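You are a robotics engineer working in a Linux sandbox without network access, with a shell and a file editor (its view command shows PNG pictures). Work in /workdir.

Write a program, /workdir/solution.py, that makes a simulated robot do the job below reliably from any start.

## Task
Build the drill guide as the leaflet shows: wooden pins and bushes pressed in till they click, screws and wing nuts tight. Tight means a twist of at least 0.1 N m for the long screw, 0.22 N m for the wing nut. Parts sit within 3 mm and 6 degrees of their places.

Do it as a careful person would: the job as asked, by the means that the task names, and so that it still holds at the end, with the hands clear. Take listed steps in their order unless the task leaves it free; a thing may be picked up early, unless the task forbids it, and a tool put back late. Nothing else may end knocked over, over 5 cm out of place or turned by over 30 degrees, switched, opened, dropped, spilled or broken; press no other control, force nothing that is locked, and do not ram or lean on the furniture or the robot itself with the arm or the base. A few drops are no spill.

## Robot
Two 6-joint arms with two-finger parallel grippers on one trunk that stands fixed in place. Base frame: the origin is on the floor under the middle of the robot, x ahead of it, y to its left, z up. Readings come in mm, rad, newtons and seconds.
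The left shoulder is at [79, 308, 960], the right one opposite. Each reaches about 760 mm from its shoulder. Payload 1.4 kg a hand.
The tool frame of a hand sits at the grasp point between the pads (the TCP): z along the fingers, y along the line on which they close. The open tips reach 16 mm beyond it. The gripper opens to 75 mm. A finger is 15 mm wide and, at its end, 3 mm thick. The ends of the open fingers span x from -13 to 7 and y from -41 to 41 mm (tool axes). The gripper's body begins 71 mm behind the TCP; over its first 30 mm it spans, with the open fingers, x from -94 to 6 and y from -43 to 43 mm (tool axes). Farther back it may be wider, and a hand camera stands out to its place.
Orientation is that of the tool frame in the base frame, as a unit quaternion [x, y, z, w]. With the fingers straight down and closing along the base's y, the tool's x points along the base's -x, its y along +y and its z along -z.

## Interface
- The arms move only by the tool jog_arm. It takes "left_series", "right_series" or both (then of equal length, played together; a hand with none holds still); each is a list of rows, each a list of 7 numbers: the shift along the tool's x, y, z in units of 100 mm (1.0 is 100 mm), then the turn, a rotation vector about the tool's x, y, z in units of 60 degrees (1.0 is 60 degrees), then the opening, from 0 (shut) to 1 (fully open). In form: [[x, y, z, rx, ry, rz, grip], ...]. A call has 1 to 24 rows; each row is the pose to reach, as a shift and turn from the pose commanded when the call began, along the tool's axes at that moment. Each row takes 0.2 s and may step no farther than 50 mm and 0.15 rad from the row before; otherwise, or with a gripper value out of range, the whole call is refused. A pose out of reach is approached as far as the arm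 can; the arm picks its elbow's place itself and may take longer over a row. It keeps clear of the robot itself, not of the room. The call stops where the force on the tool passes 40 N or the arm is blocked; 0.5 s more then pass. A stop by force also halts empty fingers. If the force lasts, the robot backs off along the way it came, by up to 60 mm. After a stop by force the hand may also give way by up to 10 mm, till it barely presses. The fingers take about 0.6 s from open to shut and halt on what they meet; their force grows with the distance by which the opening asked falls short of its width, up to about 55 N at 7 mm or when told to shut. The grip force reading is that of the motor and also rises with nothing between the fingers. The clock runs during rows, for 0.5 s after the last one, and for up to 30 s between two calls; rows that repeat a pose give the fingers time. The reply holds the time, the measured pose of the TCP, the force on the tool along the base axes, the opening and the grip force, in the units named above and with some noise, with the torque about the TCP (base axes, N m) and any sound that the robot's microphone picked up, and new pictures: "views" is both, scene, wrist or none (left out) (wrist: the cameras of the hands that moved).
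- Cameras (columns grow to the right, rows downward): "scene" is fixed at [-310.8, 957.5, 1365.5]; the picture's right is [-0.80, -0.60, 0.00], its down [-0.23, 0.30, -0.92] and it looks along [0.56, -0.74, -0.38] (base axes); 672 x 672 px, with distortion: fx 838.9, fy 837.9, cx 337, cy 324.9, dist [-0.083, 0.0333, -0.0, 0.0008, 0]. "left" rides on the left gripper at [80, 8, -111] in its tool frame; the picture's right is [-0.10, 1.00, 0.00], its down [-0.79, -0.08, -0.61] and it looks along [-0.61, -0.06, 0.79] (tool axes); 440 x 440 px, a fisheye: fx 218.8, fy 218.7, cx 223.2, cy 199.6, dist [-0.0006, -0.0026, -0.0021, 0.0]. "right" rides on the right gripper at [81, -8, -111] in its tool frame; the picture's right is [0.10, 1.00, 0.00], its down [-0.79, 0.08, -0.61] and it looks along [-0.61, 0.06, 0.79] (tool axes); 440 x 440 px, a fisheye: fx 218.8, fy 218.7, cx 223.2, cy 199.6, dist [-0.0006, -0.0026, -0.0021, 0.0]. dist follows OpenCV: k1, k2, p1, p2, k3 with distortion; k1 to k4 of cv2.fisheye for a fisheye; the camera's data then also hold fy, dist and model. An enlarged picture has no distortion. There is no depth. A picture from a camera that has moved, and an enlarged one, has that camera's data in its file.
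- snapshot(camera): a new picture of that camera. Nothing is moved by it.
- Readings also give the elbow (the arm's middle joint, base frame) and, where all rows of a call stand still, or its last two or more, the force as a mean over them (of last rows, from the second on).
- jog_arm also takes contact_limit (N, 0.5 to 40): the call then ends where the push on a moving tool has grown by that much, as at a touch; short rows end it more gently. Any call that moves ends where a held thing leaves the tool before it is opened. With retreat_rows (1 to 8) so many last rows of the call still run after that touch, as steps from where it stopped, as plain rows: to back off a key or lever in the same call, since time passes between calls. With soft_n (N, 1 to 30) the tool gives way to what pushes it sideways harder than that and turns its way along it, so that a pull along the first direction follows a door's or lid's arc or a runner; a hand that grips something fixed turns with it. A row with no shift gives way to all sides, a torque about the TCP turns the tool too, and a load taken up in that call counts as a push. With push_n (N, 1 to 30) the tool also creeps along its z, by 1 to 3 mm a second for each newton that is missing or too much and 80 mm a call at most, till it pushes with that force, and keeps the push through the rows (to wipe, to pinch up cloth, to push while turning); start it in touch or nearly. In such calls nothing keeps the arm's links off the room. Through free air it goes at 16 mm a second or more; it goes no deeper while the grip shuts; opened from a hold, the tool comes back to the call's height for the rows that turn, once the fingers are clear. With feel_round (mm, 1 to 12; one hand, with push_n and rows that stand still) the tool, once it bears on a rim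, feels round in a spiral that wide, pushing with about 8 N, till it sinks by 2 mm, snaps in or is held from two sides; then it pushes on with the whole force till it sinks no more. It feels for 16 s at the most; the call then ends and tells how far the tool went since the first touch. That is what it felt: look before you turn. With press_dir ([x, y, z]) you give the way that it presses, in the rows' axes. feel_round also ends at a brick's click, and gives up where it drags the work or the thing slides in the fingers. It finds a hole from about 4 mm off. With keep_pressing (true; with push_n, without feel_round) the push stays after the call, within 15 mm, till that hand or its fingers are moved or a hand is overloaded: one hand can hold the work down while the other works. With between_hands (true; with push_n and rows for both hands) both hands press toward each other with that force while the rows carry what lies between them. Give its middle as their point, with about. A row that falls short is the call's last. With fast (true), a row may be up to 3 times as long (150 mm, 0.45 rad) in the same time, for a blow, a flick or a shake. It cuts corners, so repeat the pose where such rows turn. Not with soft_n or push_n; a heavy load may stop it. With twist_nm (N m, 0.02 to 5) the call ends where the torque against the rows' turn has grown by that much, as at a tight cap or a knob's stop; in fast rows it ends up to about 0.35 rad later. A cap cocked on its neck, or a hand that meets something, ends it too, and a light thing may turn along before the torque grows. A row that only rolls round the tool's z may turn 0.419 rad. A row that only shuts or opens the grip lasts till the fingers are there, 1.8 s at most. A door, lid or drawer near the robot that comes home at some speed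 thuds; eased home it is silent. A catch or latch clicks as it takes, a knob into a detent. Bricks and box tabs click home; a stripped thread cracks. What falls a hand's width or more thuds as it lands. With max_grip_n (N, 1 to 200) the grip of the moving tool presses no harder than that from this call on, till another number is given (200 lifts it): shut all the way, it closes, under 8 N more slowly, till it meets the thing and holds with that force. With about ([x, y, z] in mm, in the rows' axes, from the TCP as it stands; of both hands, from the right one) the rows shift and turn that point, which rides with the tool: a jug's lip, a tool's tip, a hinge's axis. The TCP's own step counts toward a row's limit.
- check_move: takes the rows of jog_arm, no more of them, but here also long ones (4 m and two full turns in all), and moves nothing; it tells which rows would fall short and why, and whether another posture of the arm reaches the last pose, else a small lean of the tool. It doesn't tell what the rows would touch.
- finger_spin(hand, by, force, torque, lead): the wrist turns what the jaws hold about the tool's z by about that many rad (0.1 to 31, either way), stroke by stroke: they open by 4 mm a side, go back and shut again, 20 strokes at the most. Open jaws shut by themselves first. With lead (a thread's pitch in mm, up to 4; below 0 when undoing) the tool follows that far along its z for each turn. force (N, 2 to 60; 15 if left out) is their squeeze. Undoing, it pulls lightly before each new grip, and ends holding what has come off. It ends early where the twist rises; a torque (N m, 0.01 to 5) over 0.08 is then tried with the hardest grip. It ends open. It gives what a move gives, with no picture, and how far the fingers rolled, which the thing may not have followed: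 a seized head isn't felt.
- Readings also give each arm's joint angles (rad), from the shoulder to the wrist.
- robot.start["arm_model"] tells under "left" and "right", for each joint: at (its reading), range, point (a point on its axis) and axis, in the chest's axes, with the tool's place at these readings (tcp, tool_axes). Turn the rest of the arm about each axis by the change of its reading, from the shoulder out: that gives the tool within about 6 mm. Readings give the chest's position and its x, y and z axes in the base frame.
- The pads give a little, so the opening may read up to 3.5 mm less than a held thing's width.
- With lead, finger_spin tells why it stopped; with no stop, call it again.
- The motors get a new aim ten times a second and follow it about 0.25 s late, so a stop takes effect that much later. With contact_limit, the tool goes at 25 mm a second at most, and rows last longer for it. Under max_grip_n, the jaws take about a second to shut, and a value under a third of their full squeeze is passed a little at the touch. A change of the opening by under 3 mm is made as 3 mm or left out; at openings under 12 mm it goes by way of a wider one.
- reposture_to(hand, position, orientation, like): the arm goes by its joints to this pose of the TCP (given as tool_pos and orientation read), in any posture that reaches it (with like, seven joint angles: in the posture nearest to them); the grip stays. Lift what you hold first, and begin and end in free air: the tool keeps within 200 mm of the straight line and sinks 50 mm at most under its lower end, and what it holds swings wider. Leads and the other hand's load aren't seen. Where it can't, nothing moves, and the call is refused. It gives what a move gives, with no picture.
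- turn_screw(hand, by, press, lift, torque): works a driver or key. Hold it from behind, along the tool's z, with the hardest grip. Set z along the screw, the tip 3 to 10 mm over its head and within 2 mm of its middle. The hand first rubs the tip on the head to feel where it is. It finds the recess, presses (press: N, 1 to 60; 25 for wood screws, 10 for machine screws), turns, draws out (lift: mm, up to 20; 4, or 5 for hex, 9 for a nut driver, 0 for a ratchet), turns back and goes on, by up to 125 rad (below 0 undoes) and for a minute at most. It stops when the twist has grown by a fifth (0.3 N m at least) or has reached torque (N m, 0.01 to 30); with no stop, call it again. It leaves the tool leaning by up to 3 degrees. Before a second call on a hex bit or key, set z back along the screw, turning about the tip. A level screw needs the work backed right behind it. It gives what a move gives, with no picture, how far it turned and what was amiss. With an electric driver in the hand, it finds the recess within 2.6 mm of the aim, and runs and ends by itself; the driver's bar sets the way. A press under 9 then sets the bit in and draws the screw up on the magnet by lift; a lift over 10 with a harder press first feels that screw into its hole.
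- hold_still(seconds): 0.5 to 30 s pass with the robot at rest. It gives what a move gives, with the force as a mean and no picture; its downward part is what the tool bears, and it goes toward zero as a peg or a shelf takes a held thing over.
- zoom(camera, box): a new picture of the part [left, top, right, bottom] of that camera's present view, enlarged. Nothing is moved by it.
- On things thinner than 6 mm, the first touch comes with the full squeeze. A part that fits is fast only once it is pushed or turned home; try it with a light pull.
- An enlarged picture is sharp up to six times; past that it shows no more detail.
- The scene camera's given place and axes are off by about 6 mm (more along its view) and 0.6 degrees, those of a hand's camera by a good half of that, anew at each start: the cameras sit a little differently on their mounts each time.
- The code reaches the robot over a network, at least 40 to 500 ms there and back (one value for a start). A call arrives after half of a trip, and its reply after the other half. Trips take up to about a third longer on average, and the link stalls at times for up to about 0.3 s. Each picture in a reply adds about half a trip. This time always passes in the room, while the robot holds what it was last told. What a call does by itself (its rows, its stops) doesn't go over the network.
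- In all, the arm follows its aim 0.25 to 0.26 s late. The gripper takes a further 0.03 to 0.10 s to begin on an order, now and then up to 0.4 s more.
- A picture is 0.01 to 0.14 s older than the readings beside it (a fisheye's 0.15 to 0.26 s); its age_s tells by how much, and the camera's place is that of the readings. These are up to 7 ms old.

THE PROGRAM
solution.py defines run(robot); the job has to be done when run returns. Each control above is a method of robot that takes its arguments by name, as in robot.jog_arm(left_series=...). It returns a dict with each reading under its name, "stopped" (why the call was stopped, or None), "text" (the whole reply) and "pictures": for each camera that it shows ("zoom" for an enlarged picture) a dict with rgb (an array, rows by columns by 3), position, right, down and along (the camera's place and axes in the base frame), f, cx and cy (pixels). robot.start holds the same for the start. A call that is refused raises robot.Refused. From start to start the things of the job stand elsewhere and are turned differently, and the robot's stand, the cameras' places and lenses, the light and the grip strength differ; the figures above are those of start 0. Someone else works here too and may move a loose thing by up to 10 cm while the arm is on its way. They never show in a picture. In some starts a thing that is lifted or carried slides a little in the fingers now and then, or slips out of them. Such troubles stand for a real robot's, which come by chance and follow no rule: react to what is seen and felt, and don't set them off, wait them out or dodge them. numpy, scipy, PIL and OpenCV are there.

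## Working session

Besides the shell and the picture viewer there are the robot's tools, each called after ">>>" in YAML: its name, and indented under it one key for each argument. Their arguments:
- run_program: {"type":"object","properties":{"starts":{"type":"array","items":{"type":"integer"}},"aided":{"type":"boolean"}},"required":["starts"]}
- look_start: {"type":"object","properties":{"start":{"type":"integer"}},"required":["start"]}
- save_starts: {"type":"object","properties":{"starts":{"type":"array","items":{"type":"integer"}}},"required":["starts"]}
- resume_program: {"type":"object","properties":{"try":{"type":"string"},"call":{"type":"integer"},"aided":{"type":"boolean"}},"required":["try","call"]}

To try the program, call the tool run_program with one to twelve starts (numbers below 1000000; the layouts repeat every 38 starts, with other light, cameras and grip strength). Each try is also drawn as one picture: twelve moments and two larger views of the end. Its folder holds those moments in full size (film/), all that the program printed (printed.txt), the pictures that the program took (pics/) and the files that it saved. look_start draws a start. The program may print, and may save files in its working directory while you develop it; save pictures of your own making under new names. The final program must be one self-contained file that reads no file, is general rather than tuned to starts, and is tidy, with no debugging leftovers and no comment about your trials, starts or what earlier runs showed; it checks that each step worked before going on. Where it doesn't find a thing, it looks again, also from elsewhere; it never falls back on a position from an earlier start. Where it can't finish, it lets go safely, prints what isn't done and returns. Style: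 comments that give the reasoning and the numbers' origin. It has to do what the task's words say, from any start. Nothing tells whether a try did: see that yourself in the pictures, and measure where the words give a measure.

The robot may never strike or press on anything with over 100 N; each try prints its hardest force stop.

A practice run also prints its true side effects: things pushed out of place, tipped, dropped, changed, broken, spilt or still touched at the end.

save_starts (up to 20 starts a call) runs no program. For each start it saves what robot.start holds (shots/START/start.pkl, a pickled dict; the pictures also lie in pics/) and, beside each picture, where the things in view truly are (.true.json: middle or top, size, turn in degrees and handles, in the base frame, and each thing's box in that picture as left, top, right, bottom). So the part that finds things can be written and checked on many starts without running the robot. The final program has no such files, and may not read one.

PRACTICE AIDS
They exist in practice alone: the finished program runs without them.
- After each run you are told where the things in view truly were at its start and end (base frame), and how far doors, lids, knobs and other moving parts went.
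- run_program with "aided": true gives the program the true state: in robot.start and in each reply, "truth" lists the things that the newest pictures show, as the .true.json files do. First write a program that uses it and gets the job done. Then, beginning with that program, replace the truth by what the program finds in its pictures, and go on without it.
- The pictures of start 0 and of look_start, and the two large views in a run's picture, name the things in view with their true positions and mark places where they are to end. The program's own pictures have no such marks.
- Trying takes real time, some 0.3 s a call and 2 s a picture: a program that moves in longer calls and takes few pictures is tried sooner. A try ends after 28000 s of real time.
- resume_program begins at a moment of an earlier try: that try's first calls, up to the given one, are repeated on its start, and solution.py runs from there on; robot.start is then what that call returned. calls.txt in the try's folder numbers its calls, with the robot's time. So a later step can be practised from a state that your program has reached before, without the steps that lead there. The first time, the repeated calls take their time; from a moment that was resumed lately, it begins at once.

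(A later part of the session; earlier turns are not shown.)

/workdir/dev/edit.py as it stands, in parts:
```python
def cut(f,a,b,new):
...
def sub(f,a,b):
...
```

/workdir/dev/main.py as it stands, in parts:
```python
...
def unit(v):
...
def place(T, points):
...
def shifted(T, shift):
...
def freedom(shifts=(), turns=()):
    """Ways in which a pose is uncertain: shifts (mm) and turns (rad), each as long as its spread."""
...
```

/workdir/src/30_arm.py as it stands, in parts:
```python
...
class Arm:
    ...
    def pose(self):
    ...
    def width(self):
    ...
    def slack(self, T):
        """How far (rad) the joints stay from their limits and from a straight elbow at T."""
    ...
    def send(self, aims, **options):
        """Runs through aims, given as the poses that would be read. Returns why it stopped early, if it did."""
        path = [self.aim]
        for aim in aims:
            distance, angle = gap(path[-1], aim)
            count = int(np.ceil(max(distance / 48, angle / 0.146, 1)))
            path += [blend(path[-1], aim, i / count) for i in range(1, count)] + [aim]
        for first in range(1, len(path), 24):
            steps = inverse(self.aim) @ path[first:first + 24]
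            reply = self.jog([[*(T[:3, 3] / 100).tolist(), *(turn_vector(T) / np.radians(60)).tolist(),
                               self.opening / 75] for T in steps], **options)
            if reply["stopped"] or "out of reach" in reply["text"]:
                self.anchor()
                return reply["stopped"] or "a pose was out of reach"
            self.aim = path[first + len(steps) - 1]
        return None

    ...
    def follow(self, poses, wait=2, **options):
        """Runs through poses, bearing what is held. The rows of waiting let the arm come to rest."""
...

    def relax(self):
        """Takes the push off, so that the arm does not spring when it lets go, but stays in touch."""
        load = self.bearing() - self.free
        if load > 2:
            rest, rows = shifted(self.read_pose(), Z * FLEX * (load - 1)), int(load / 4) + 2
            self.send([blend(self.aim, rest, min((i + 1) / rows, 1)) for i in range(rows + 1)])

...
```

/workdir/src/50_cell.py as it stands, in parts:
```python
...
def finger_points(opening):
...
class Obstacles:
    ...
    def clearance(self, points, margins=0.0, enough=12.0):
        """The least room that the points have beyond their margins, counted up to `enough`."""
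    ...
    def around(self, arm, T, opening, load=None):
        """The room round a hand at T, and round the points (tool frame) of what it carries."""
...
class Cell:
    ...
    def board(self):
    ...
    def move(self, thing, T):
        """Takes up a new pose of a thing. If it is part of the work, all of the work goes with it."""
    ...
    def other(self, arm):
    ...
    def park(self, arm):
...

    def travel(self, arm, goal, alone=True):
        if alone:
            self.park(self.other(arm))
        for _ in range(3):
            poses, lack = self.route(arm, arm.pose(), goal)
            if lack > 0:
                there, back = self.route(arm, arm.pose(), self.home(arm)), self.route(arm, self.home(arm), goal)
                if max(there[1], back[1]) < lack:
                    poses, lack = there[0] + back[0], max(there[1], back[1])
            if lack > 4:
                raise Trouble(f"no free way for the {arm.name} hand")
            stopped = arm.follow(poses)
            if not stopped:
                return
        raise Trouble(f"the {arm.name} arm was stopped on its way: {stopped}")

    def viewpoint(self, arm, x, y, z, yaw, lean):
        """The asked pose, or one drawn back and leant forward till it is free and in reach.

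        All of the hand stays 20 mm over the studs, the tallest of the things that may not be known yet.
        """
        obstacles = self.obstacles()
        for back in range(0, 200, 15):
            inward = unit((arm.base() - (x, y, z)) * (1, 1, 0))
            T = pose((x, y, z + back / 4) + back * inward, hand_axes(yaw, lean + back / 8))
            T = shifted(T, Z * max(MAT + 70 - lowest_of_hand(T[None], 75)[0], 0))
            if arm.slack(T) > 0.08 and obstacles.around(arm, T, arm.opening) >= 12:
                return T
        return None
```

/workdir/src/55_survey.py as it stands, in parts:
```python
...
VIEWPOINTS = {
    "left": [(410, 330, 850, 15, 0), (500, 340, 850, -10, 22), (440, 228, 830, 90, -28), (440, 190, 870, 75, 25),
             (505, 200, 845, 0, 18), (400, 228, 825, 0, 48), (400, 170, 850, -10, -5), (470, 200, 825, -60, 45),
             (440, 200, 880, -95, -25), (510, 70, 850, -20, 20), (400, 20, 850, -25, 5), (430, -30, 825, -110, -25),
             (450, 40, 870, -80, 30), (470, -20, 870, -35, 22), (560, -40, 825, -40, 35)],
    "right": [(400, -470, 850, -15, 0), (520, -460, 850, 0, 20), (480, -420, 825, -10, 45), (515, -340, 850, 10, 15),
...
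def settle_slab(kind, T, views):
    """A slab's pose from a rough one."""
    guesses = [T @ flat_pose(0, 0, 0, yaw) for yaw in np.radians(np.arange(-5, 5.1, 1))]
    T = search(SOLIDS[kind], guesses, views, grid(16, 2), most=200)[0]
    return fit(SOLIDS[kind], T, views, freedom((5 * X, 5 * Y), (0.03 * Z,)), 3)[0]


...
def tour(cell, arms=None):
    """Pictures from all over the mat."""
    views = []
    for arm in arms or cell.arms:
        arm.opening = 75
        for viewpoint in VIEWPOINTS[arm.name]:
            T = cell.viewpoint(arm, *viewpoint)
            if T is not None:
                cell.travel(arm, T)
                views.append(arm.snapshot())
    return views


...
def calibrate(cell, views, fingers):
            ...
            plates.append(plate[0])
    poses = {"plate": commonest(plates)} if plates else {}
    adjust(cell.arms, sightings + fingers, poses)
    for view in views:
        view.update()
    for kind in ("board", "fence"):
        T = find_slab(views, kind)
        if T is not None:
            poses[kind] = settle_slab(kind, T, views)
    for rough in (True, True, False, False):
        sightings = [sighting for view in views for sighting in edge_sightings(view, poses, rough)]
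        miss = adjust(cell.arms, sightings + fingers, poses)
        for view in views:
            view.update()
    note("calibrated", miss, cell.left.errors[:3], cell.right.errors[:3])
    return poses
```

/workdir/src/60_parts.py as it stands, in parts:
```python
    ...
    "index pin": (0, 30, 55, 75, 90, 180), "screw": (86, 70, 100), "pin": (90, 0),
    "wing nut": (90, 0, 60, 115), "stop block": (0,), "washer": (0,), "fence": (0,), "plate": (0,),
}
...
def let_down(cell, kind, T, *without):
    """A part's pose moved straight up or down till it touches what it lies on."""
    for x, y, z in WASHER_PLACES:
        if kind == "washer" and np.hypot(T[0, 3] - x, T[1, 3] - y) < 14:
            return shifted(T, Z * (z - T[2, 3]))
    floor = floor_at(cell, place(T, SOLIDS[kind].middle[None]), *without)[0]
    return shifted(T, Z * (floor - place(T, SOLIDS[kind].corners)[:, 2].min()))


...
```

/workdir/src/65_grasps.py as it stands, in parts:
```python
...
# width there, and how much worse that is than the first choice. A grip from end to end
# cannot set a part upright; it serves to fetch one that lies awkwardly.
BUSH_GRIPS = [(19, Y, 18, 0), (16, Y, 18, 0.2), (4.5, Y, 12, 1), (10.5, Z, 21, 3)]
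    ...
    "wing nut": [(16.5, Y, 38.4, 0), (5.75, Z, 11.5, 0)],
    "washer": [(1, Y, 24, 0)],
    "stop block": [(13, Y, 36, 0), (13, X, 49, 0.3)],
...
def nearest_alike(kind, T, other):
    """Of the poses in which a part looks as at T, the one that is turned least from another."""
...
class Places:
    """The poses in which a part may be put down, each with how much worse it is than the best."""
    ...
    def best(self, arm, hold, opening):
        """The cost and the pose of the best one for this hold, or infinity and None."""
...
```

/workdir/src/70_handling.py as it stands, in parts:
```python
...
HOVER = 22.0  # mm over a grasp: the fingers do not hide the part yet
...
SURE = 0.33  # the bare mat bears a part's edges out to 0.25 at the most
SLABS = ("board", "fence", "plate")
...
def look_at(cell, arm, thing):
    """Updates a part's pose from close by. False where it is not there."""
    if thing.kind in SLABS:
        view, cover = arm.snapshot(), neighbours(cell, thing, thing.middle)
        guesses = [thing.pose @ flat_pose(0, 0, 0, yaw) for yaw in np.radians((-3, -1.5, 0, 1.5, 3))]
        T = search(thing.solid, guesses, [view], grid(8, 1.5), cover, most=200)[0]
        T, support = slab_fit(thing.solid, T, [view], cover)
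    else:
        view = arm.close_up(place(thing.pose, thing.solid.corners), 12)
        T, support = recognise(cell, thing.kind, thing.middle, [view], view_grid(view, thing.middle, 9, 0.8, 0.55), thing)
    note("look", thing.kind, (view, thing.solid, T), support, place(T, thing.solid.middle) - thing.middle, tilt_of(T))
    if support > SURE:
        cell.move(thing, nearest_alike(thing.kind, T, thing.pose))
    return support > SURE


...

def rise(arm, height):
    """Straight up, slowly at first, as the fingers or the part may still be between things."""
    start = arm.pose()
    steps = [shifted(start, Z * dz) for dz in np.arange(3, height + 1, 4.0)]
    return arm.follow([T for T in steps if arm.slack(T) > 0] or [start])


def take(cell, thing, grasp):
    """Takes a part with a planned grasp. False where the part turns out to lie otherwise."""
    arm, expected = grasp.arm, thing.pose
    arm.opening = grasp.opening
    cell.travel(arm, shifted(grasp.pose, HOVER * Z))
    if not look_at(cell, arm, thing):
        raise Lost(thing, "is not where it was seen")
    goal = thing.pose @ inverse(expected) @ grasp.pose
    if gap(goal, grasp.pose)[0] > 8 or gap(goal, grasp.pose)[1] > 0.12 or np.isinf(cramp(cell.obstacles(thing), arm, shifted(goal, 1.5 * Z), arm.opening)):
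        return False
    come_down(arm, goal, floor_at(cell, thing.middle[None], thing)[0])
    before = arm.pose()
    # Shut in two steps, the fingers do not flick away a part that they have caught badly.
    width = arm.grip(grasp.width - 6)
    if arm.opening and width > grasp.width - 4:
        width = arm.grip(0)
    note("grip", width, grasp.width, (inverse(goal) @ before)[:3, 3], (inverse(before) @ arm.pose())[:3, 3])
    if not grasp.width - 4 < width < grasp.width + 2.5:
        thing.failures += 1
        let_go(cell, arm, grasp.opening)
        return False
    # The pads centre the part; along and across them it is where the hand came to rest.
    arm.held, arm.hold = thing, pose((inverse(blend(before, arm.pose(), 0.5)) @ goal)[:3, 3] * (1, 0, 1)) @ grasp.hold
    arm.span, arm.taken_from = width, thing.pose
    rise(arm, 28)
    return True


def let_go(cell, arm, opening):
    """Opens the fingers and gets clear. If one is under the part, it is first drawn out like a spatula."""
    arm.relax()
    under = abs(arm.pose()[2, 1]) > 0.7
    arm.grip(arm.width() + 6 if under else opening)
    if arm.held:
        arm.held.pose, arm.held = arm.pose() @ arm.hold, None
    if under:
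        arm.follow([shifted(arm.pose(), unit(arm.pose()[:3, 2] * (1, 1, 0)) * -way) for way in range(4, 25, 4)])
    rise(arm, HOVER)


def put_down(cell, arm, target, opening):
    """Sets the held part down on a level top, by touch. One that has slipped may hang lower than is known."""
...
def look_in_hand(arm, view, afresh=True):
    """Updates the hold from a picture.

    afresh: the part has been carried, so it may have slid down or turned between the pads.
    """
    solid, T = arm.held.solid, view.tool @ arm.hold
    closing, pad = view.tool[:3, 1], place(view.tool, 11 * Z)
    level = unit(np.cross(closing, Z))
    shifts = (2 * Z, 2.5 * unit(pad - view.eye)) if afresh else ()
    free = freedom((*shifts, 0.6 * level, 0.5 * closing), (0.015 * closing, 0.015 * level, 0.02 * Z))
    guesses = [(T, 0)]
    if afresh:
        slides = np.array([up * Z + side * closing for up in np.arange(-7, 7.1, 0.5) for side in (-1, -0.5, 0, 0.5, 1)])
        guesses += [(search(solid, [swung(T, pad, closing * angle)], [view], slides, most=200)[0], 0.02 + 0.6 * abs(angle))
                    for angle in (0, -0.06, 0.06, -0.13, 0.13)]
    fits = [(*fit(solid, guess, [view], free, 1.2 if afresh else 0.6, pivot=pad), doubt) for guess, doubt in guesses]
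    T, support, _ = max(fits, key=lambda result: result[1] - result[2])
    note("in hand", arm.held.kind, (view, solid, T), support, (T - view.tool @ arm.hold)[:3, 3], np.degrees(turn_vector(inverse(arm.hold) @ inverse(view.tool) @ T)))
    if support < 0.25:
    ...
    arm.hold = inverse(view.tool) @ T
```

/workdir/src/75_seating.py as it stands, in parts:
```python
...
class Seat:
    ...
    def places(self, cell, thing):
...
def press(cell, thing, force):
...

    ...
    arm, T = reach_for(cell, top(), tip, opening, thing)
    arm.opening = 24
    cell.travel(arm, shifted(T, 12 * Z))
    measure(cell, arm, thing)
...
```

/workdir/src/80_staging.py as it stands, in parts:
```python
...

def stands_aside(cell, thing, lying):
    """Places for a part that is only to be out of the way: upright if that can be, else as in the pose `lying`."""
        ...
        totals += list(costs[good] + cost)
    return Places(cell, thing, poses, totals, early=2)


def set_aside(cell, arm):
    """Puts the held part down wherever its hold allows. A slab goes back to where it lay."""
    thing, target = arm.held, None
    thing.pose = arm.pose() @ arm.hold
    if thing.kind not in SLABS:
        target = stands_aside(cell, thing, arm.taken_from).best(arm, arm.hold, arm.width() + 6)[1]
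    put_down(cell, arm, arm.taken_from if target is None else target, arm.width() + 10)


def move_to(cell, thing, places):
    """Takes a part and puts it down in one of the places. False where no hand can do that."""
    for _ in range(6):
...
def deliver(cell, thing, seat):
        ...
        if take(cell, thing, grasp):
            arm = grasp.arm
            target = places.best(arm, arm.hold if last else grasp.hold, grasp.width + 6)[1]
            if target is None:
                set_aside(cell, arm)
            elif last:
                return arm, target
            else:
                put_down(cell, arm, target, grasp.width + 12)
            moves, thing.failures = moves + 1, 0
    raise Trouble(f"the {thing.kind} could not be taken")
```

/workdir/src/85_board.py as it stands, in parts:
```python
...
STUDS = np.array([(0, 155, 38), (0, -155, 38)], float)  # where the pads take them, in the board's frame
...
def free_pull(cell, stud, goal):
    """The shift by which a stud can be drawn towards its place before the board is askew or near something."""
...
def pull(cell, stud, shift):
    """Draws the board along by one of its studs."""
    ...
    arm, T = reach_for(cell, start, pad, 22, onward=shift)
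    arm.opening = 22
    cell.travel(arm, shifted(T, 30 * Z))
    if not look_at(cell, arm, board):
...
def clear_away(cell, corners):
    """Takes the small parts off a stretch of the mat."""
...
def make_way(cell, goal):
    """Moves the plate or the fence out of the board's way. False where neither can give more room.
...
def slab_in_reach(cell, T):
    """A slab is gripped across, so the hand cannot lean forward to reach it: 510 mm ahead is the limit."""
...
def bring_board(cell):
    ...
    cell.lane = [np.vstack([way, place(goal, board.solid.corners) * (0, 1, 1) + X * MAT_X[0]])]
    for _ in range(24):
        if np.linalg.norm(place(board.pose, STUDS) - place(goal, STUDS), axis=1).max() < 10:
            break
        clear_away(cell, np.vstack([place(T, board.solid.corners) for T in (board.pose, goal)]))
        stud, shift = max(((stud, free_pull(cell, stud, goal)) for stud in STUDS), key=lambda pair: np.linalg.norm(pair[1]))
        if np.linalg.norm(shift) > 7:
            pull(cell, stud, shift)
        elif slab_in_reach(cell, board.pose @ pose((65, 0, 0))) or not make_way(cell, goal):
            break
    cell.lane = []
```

View /tmp/m.png

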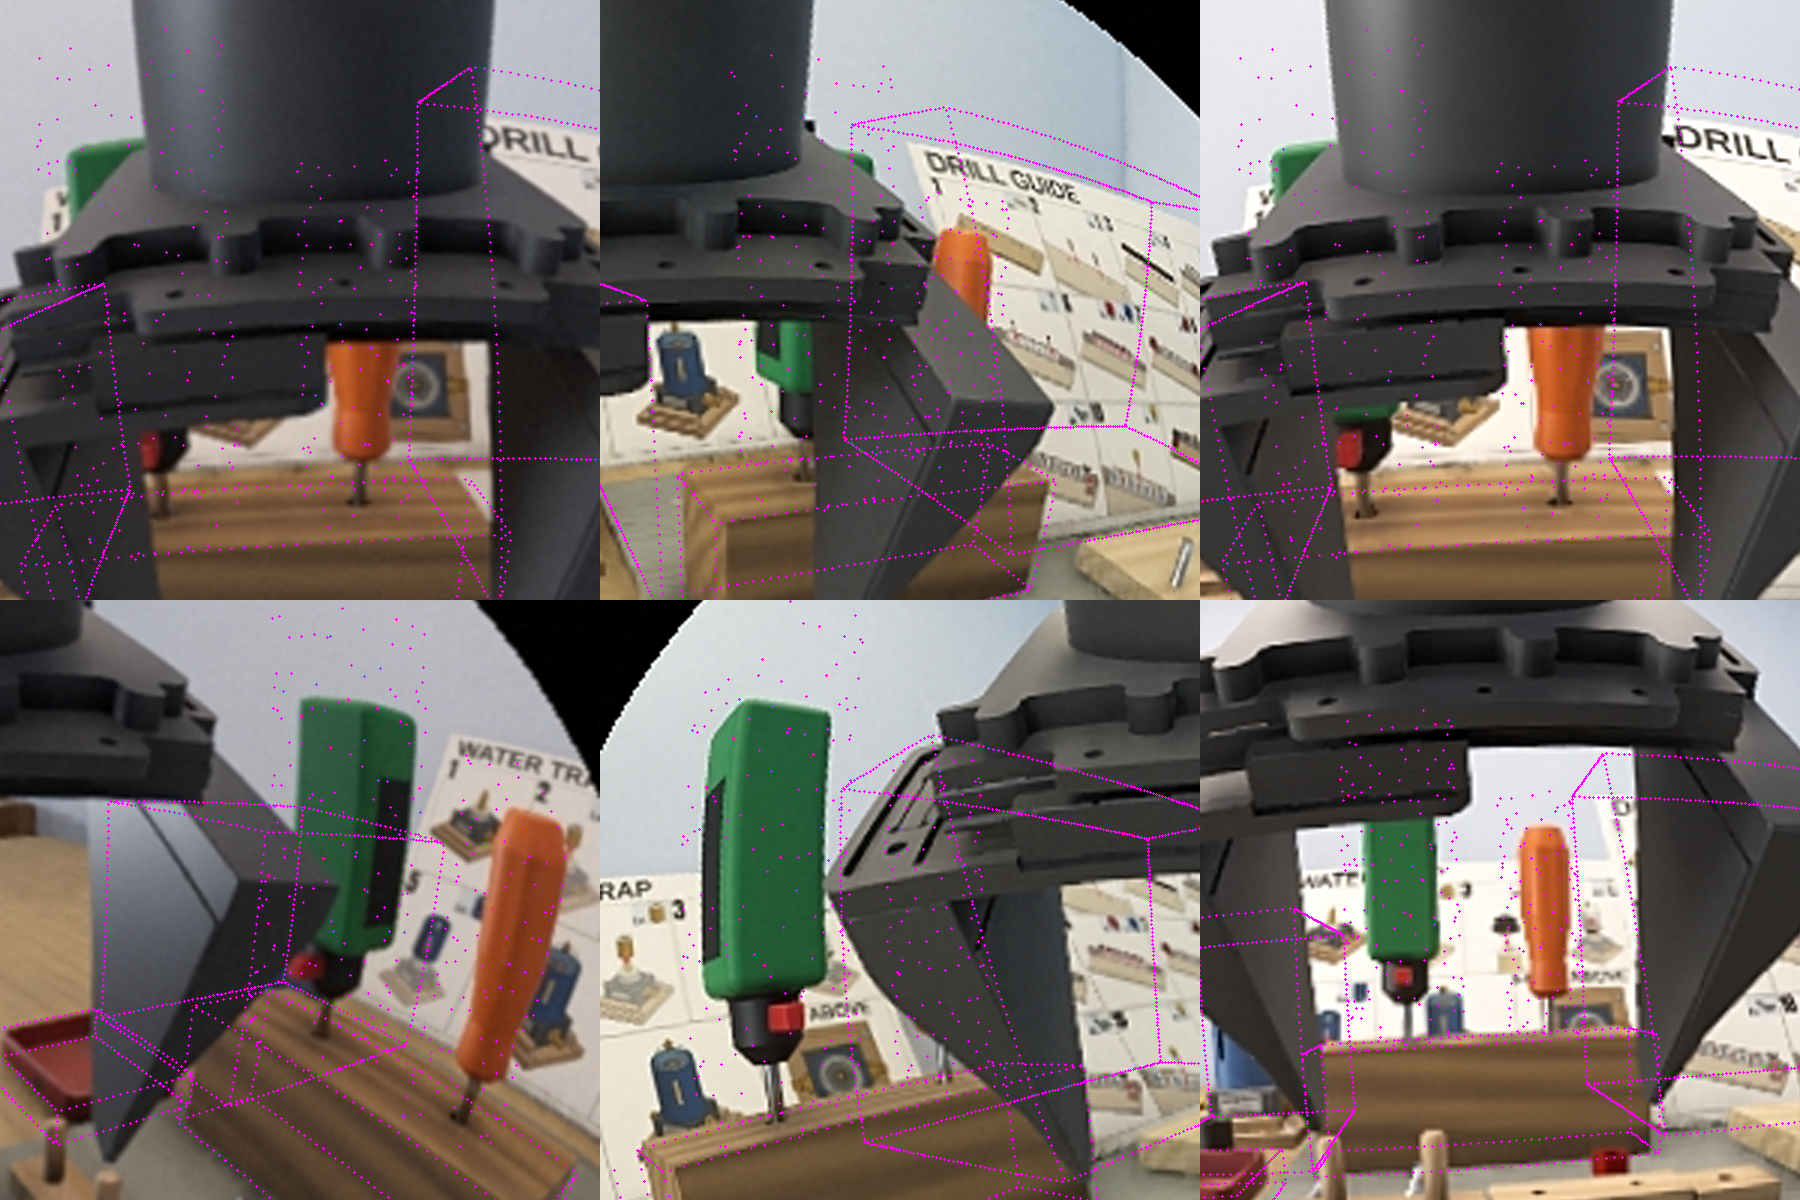

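```bash
cd /workdir; cp -r src /tmp/src_bak_072; python - <<'E'
import sys; sys.path.insert(0,'dev')
from edit import *
# --- arm: fast rows
sub('30_arm.py','''            count = int(np.ceil(max(distance / 48, angle / 0.146, 1)))
''','''            count = int(np.ceil(max(distance / 48, angle / 0.146) / (3 if options.get("fast") else 1)))
''')
# --- travel changes the opening only when clear
sub('50_cell.py','''    def travel(self, arm, goal, alone=True):
        if alone:
            self.park(self.other(arm))
''','''    def spread(self, arm, opening):
        """Sets the opening for the next move, once the fingers are clear of what lies between and beside them."""
        obstacles = self.obstacles()
        swept = np.vstack([finger_points(width) for width in np.linspace(arm.opening, opening, 5)])
        for _ in range(3):
            if abs(opening - arm.opening) < 3 or obstacles.clearance(place(arm.pose(), swept)) > 5:
                break
            arm.rise(8)
        arm.opening = opening

    def travel(self, arm, goal, opening=None, alone=True):
        if alone:
            self.park(self.other(arm))
        if opening is not None:
            self.spread(arm, opening)
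''')
sub('50_cell.py','obstacles.around(arm, T, arm.opening) >= 12','obstacles.around(arm, T, 75) >= 12')
sub('30_arm.py','''    def relax(self):''','''    def rise(self, height):
        """Straight up, slowly, as the fingers or the part may still be between things. Friction swallows the first 5 mm."""
        steps = [shifted(self.pose(), Z * dz) for dz in np.arange(height + 5, 1, -4.0)[::-1]]
        self.follow([T for T in steps if self.slack(T) > 0] or [self.pose()])

    def relax(self):''')
cut('70_handling.py','def rise(arm, height):','def take(','')
sub('70_handling.py','''    arm.opening = grasp.opening
    cell.travel(arm, shifted(grasp.pose, HOVER * Z))''','''    cell.travel(arm, shifted(grasp.pose, HOVER * Z), grasp.opening)''')
sub('70_handling.py','rise(arm, 28)','arm.rise(26)')
sub('70_handling.py','rise(arm, HOVER)','arm.rise(HOVER - 2)')
sub('70_handling.py','''    if support > SURE:
        cell.move(thing, nearest_alike(thing.kind, T, thing.pose))
    return support > SURE
''','''    # The mat's edge and grain can pass for the long sides of a narrow slab.
    found = support > (0.48 if thing.kind in ("fence", "plate") else SURE)
    if found:
        cell.move(thing, nearest_alike(thing.kind, T, thing.pose))
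    return found
''')
sub('70_handling.py','''    shifts = (2 * Z, 2.5 * unit(pad - view.eye)) if afresh else ()
    free = freedom((*shifts, 0.6 * level, 0.5 * closing), (0.015 * closing, 0.015 * level, 0.02 * Z))
''','''    # Seen end on, a part hardly shows its tilt: fit after fit would let that drift if it were left as free.
    shifts, tilt = ((2 * Z, 2.5 * unit(pad - view.eye)), 0.015) if afresh else ((), 0.004)
    free = freedom((*shifts, 0.6 * level, 0.5 * closing), (tilt * closing, tilt * level, 0.02 * Z))
''')
sub('55_survey.py','''        arm.opening = 75
        for viewpoint in VIEWPOINTS[arm.name]:
            T = cell.viewpoint(arm, *viewpoint)
            if T is not None:
                cell.travel(arm, T)
''','''        for viewpoint in VIEWPOINTS[arm.name]:
            T = cell.viewpoint(arm, *viewpoint)
            if T is not None:
                cell.travel(arm, T, 75)
''')
sub('55_survey.py','''    """A slab's pose from a rough one."""''','''    """A slab's pose from a rough one, and how well the pictures bear it out."""''')
sub('55_survey.py','(0.03 * Z,)), 3)[0]','(0.03 * Z,)), 3)')
sub('55_survey.py','poses[kind] = settle_slab(kind, T, views)','poses[kind] = settle_slab(kind, T, views)[0]')
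sub('75_seating.py','''    arm.opening = 24
    cell.travel(arm, shifted(T, 12 * Z))''','''    cell.travel(arm, shifted(T, 12 * Z), 24)''')
sub('85_board.py','''    arm.opening = 22
    cell.travel(arm, shifted(T, 30 * Z))''','''    cell.travel(arm, shifted(T, 30 * Z), 22)''')
sub('88_search.py','''    arm.opening = 75
''','')
sub('88_search.py','cell.travel(arm, T)','cell.travel(arm, T, 75)')
# --- washers
sub('60_parts.py','"washer": (0,), "fence"','"washer": (0, 30, 55, 75), "fence"')
sub('60_parts.py','''if kind == "washer" and np.hypot(T[0, 3] - x, T[1, 3] - y) < 14:''','''if kind == "washer" and np.hypot(T[0, 3] - x, T[1, 3] - y) < 14 and abs(T[2, 2]) > 0.95:''')
sub('65_grasps.py','''"washer": [(1, Y, 24, 0)],''','''"washer": [(1, Y, 24, 0), (2.8, Y, 24, 3)],''')
sub('65_grasps.py','''# cannot set a part upright; it serves to fetch one that lies awkwardly.''','''# cannot set a part upright; it serves to fetch one that lies awkwardly. A washer that lies
# flat on the mat gets only the very ends of the pads.''')
sub('80_staging.py','''def stands_aside(cell, thing, lying):''','''def stands_aside(cell, thing, lying, early=2):''')
sub('80_staging.py','''    return Places(cell, thing, poses, totals, early=2)''','''    return Places(cell, thing, poses, totals, early=early)''')
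cut('80_staging.py','def set_aside(','def move_to(','''def set_aside(cell, arm):
    """Puts the held part down wherever its hold allows, if need be from a few mm up. A slab goes back to where it lay."""
    thing, target = arm.held, None
    thing.pose = arm.pose() @ arm.hold
    for early in (2, 8):
        if target is None and thing.kind not in SLABS:
            target = stands_aside(cell, thing, arm.taken_from, early).best(arm, arm.hold, arm.width() + 6)[1]
    put_down(cell, arm, arm.taken_from if target is None else target, arm.width() + 10)


''')
cut('80_staging.py','''            arm = grasp.arm
            target = places.best(arm, arm.hold if last''','''            moves, thing.failures = moves + 1, 0''','''            arm = grasp.arm
            target = places.best(arm, arm.hold, grasp.width + 6)[1] if last else None
            if target is None:
                target = places.best(arm, grasp.hold, grasp.width + 6)[1]
            if last:
                return arm, target
            put_down(cell, arm, target, grasp.width + 12)
''')
# --- the board's lane
cut('85_board.py','''    for _ in range(24):
        if np.linalg.norm(place(board.pose, STUDS)''','''    cell.lane = []
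''','''    for _ in range(24):
        if np.linalg.norm(place(board.pose, STUDS) - place(goal, STUDS), axis=1).max() < 14:
            break
        clear_away(cell, np.vstack([place(T, board.solid.corners) for T in (board.pose, goal)]))
        stud, shift = max(((stud, free_pull(cell, stud, goal)) for stud in STUDS), key=lambda pair: np.linalg.norm(pair[1]))
        if np.linalg.norm(shift) > 7:
            pull(cell, stud, shift)
        elif slab_in_reach(cell, board.pose @ pose((65, 0, 0))) or not make_way(cell, goal):
            break
''')
E
cat dev/edit.py; grep -n "rise(\|\.opening = " src/*.py; sed -n '/^def bring_board/,$p' src/85_board.py
```

```text
def cut(f,a,b,new):
    f='/workdir/src/'+f; s=open(f).read(); i=s.index(a); j=s.index(b,i) if b else len(s); open(f,'w').write(s[:i]+new+s[j:])
def sub(f,a,b):
    f='/workdir/src/'+f; s=open(f).read(); assert s.count(a)==1,(f,a,s.count(a)); open(f,'w').write(s.replace(a,b))
src/30_arm.py:244:    def rise(self, height):
src/30_arm.py:266:        self.opening = float(np.clip(opening, 0, 75))
src/50_cell.py:185:            arm.rise(8)
src/50_cell.py:186:        arm.opening = opening
src/70_handling.py:96:    arm.rise(26)
src/70_handling.py:109:    arm.rise(HOVER - 2)
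src/78_turning.py:36:    arm.opening = 24
src/78_turning.py:40:    arm.opening = 20
src/78_turning.py:57:    rise(arm, 20)
src/78_turning.py:82:    arm.opening = 50
src/78_turning.py:105:    rise(arm, 20)
def bring_board(cell):
    """Draws the board to where the hands can work on it, or as far as the fence lying before it needs.

    While the fence's seat is in reach, fence and plate are left lying: built in, they are out of the way.
    """
    board, goal = cell.board, work_place(cell)
    if beyond_reach(cell, board.pose) < max(beyond_reach(cell, goal), 0) + 20:
        return
    way = np.vstack([place(T, board.solid.corners) for T in (board.pose, goal)])
    cell.lane = [np.vstack([way, place(goal, board.solid.corners) * (0, 1, 1) + X * MAT_X[0]])]
    for _ in range(24):
        if np.linalg.norm(place(board.pose, STUDS) - place(goal, STUDS), axis=1).max() < 14:
            break
        clear_away(cell, np.vstack([place(T, board.solid.corners) for T in (board.pose, goal)]))
        stud, shift = max(((stud, free_pull(cell, stud, goal)) for stud in STUDS), key=lambda pair: np.linalg.norm(pair[1]))
        if np.linalg.norm(shift) > 7:
            pull(cell, stud, shift)
        elif slab_in_reach(cell, board.pose @ pose((65, 0, 0))) or not make_way(cell, goal):
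            break
    cell.lane = []
```

```bash
cd /workdir && wc -l src/* && cat src/78_turning.py
```

```text
   191 src/10_geometry.py
    70 src/20_bench.py
   285 src/30_arm.py
   183 src/40_views.py
   156 src/45_fit.py
   220 src/50_cell.py
   210 src/55_survey.py
   205 src/60_parts.py
   201 src/65_grasps.py
   151 src/70_handling.py
   227 src/75_seating.py
   108 src/78_turning.py
   171 src/80_staging.py
   141 src/85_board.py
    66 src/88_search.py
   115 src/90_job.py
  2700 total
# ======================================================================================
# Turning screws and nuts
# ======================================================================================

STEP = 7.5  # degrees of a stroke per row: half a turn is one call


def stroke_for(cell, thing, centre, opening, span, tip=TIP):
    """The arm and the tool poses of an easy clockwise stroke of the fingertips round a point.

    The more the hand leans, the farther it reaches, but the less of its pads is on the part.
    """
    obstacles, best = cell.obstacles(thing), (-np.inf, None, None)
    for arm, lean in itertools.product(cell.arms, (10, 16, 22, 28)):
        tools = np.array([pose(centre - R @ tip, R) for R in (hand_axes(yaw, lean) for yaw in np.arange(200, -200, -STEP))])
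        slacks = arm.slack(tools)
        free = [slack > 0.08 and obstacles.around(arm, shifted(T, 3 * Z), opening) > 0.2 for T, slack in zip(tools, slacks)]
        for first in range(len(tools)):
            count = min((free[first:] + [False]).index(False), round(span / STEP) + 1)
            worth = count - lean + 10 * min(slacks[first:first + count].min(initial=1), 0.3)
            if count > 5 and worth > best[0]:
                best = worth, arm, tools[first:first + count]
    if best[1] is None:
        raise Trouble(f"no hand can turn the {thing.kind}")
    return best[1:]


def tighten_screw(cell, thing):
    """Turns a screw by its head, with the fingertips on the plate, till it will go no farther.

    The pads slip on the head at about 0.14 N m. That is over the twist that is asked and
    does the thread no harm, so the screw is tight once strokes meet 0.1 N m from their start.
    """
    under_head = place(cell.board.pose @ thing.seat.local, 38 * Z)
    arm, tools = stroke_for(cell, thing, under_head, 20, 160)
    arm.opening = 24
    cell.travel(arm, shifted(tools[0], 20 * Z))
    measure(cell, arm, thing)
    tools = pose(place(cell.board.pose @ thing.seat.local, 38 * Z) - under_head) @ tools
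    arm.opening = 20
    arm.follow(arm.line(shifted(tools[0], 7 * Z), 5))
    arm.trim(shifted(tools[0], 7 * Z), up=4)
    tools = pose(-Z * lower(arm, tools[0], 5, 1.8)) @ tools
    pressed, turned, stops = pose(-1.5 * Z) @ tools, 0, 0
    while stops < 3 and turned < 9 * 360:
        width = arm.grip(0)
        stopped = arm.follow(pressed[1:], wait=0, twist_nm=0.1)
        reached = int(np.argmin([gap(arm.pose(), T)[1] for T in tools]))
        note("stroke", turned, width, reached, (arm.pose() - tools[reached])[:3, 3], arm.bearing(), bool(stopped))
        turned, stops = turned + STEP * reached, (stops + 1 if stopped else 0)
        if stopped:
            arm.follow(pressed[reached:reached + 4])
        arm.grip(20)
        arm.follow(pressed[reached::-1])
        if arm.pose()[2, 3] > tools[0][2, 3] + 1:
            lower(arm, tools[0], 0.5, 1.8)
    rise(arm, 20)
    return stops >= 3 and measure(cell, arm, thing)[0] < 2


def tighten_nut(cell, thing):
    """Turns a wing nut down till it takes about 0.45 N m, twice what is asked.

    The fingers shut on the hub and drive the wings with their edges, which they meet 25 degrees
    past square. Where the hand cannot go back so far, shutting them turns the nut on by itself.
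    """
    board, tip = cell.board, np.array([-1.0, 0, 17])
    centre = place(board.pose @ thing.seat.local, 5 * Z)
    arm, tools = stroke_for(cell, thing, centre, 48, 180, tip)
    span, first = STEP * (len(tools) - 1), shifted(tools[0], -centre)

    def tool(angle, height):
        axis = place(board.pose @ thing.seat.local, (5 + height) * Z)
        return swung(shifted(first, axis), axis, -Z * np.radians(angle))

    def sweep(start, end, height):
        return [tool(angle, height) for angle in np.linspace(start, end, int(np.ceil(abs(end - start) / STEP)) + 2)[1:]]

    def turned(T):
        return (np.degrees(heading(first[:3, 1]) - heading(T[:3, 1])) + 90) % 360 - 90

    arm.opening = 50
    cell.travel(arm, tool(0, 26))
    for _ in range(20):  # the thread takes five turns
        height, support = measure(cell, arm, thing)
        if support < SURE:
            raise Trouble("the wing nut does not show on its stud")
        angle = np.clip((turned(thing.pose) + 110 + 45) % 180 - 45, 0, span)
        arm.follow(sweep(0, angle, height + 5))
        arm.trim(tool(angle, height), 1.2, 2, 3)
        width = arm.grip(0)
        arm.follow(sweep(angle, span, height - 0.5), wait=1, twist_nm=0.3)
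        start = angle  # DEV
        angle = turned(arm.pose())
        while arm.twist() < 0.58 and angle < span - 3:  # the roll joint's friction is 0.1 N m of that
            angle += 6
            arm.follow([tool(angle, height - 0.5)])
        tight = arm.twist() >= 0.58
        note("stroke", height, support, start, width, angle, (arm.pose() - tool(angle, height))[:3, 3], arm.bearing(), arm.twist(), arm.read("ft_torque")[2], arm.width())
        arm.follow([arm.pose()])
        arm.grip(50)
        arm.follow(sweep(turned(arm.pose()), 0, height + 8))
        if tight:
            break
    rise(arm, 20)
    return tight and measure(cell, arm, thing)[0] < 2
```

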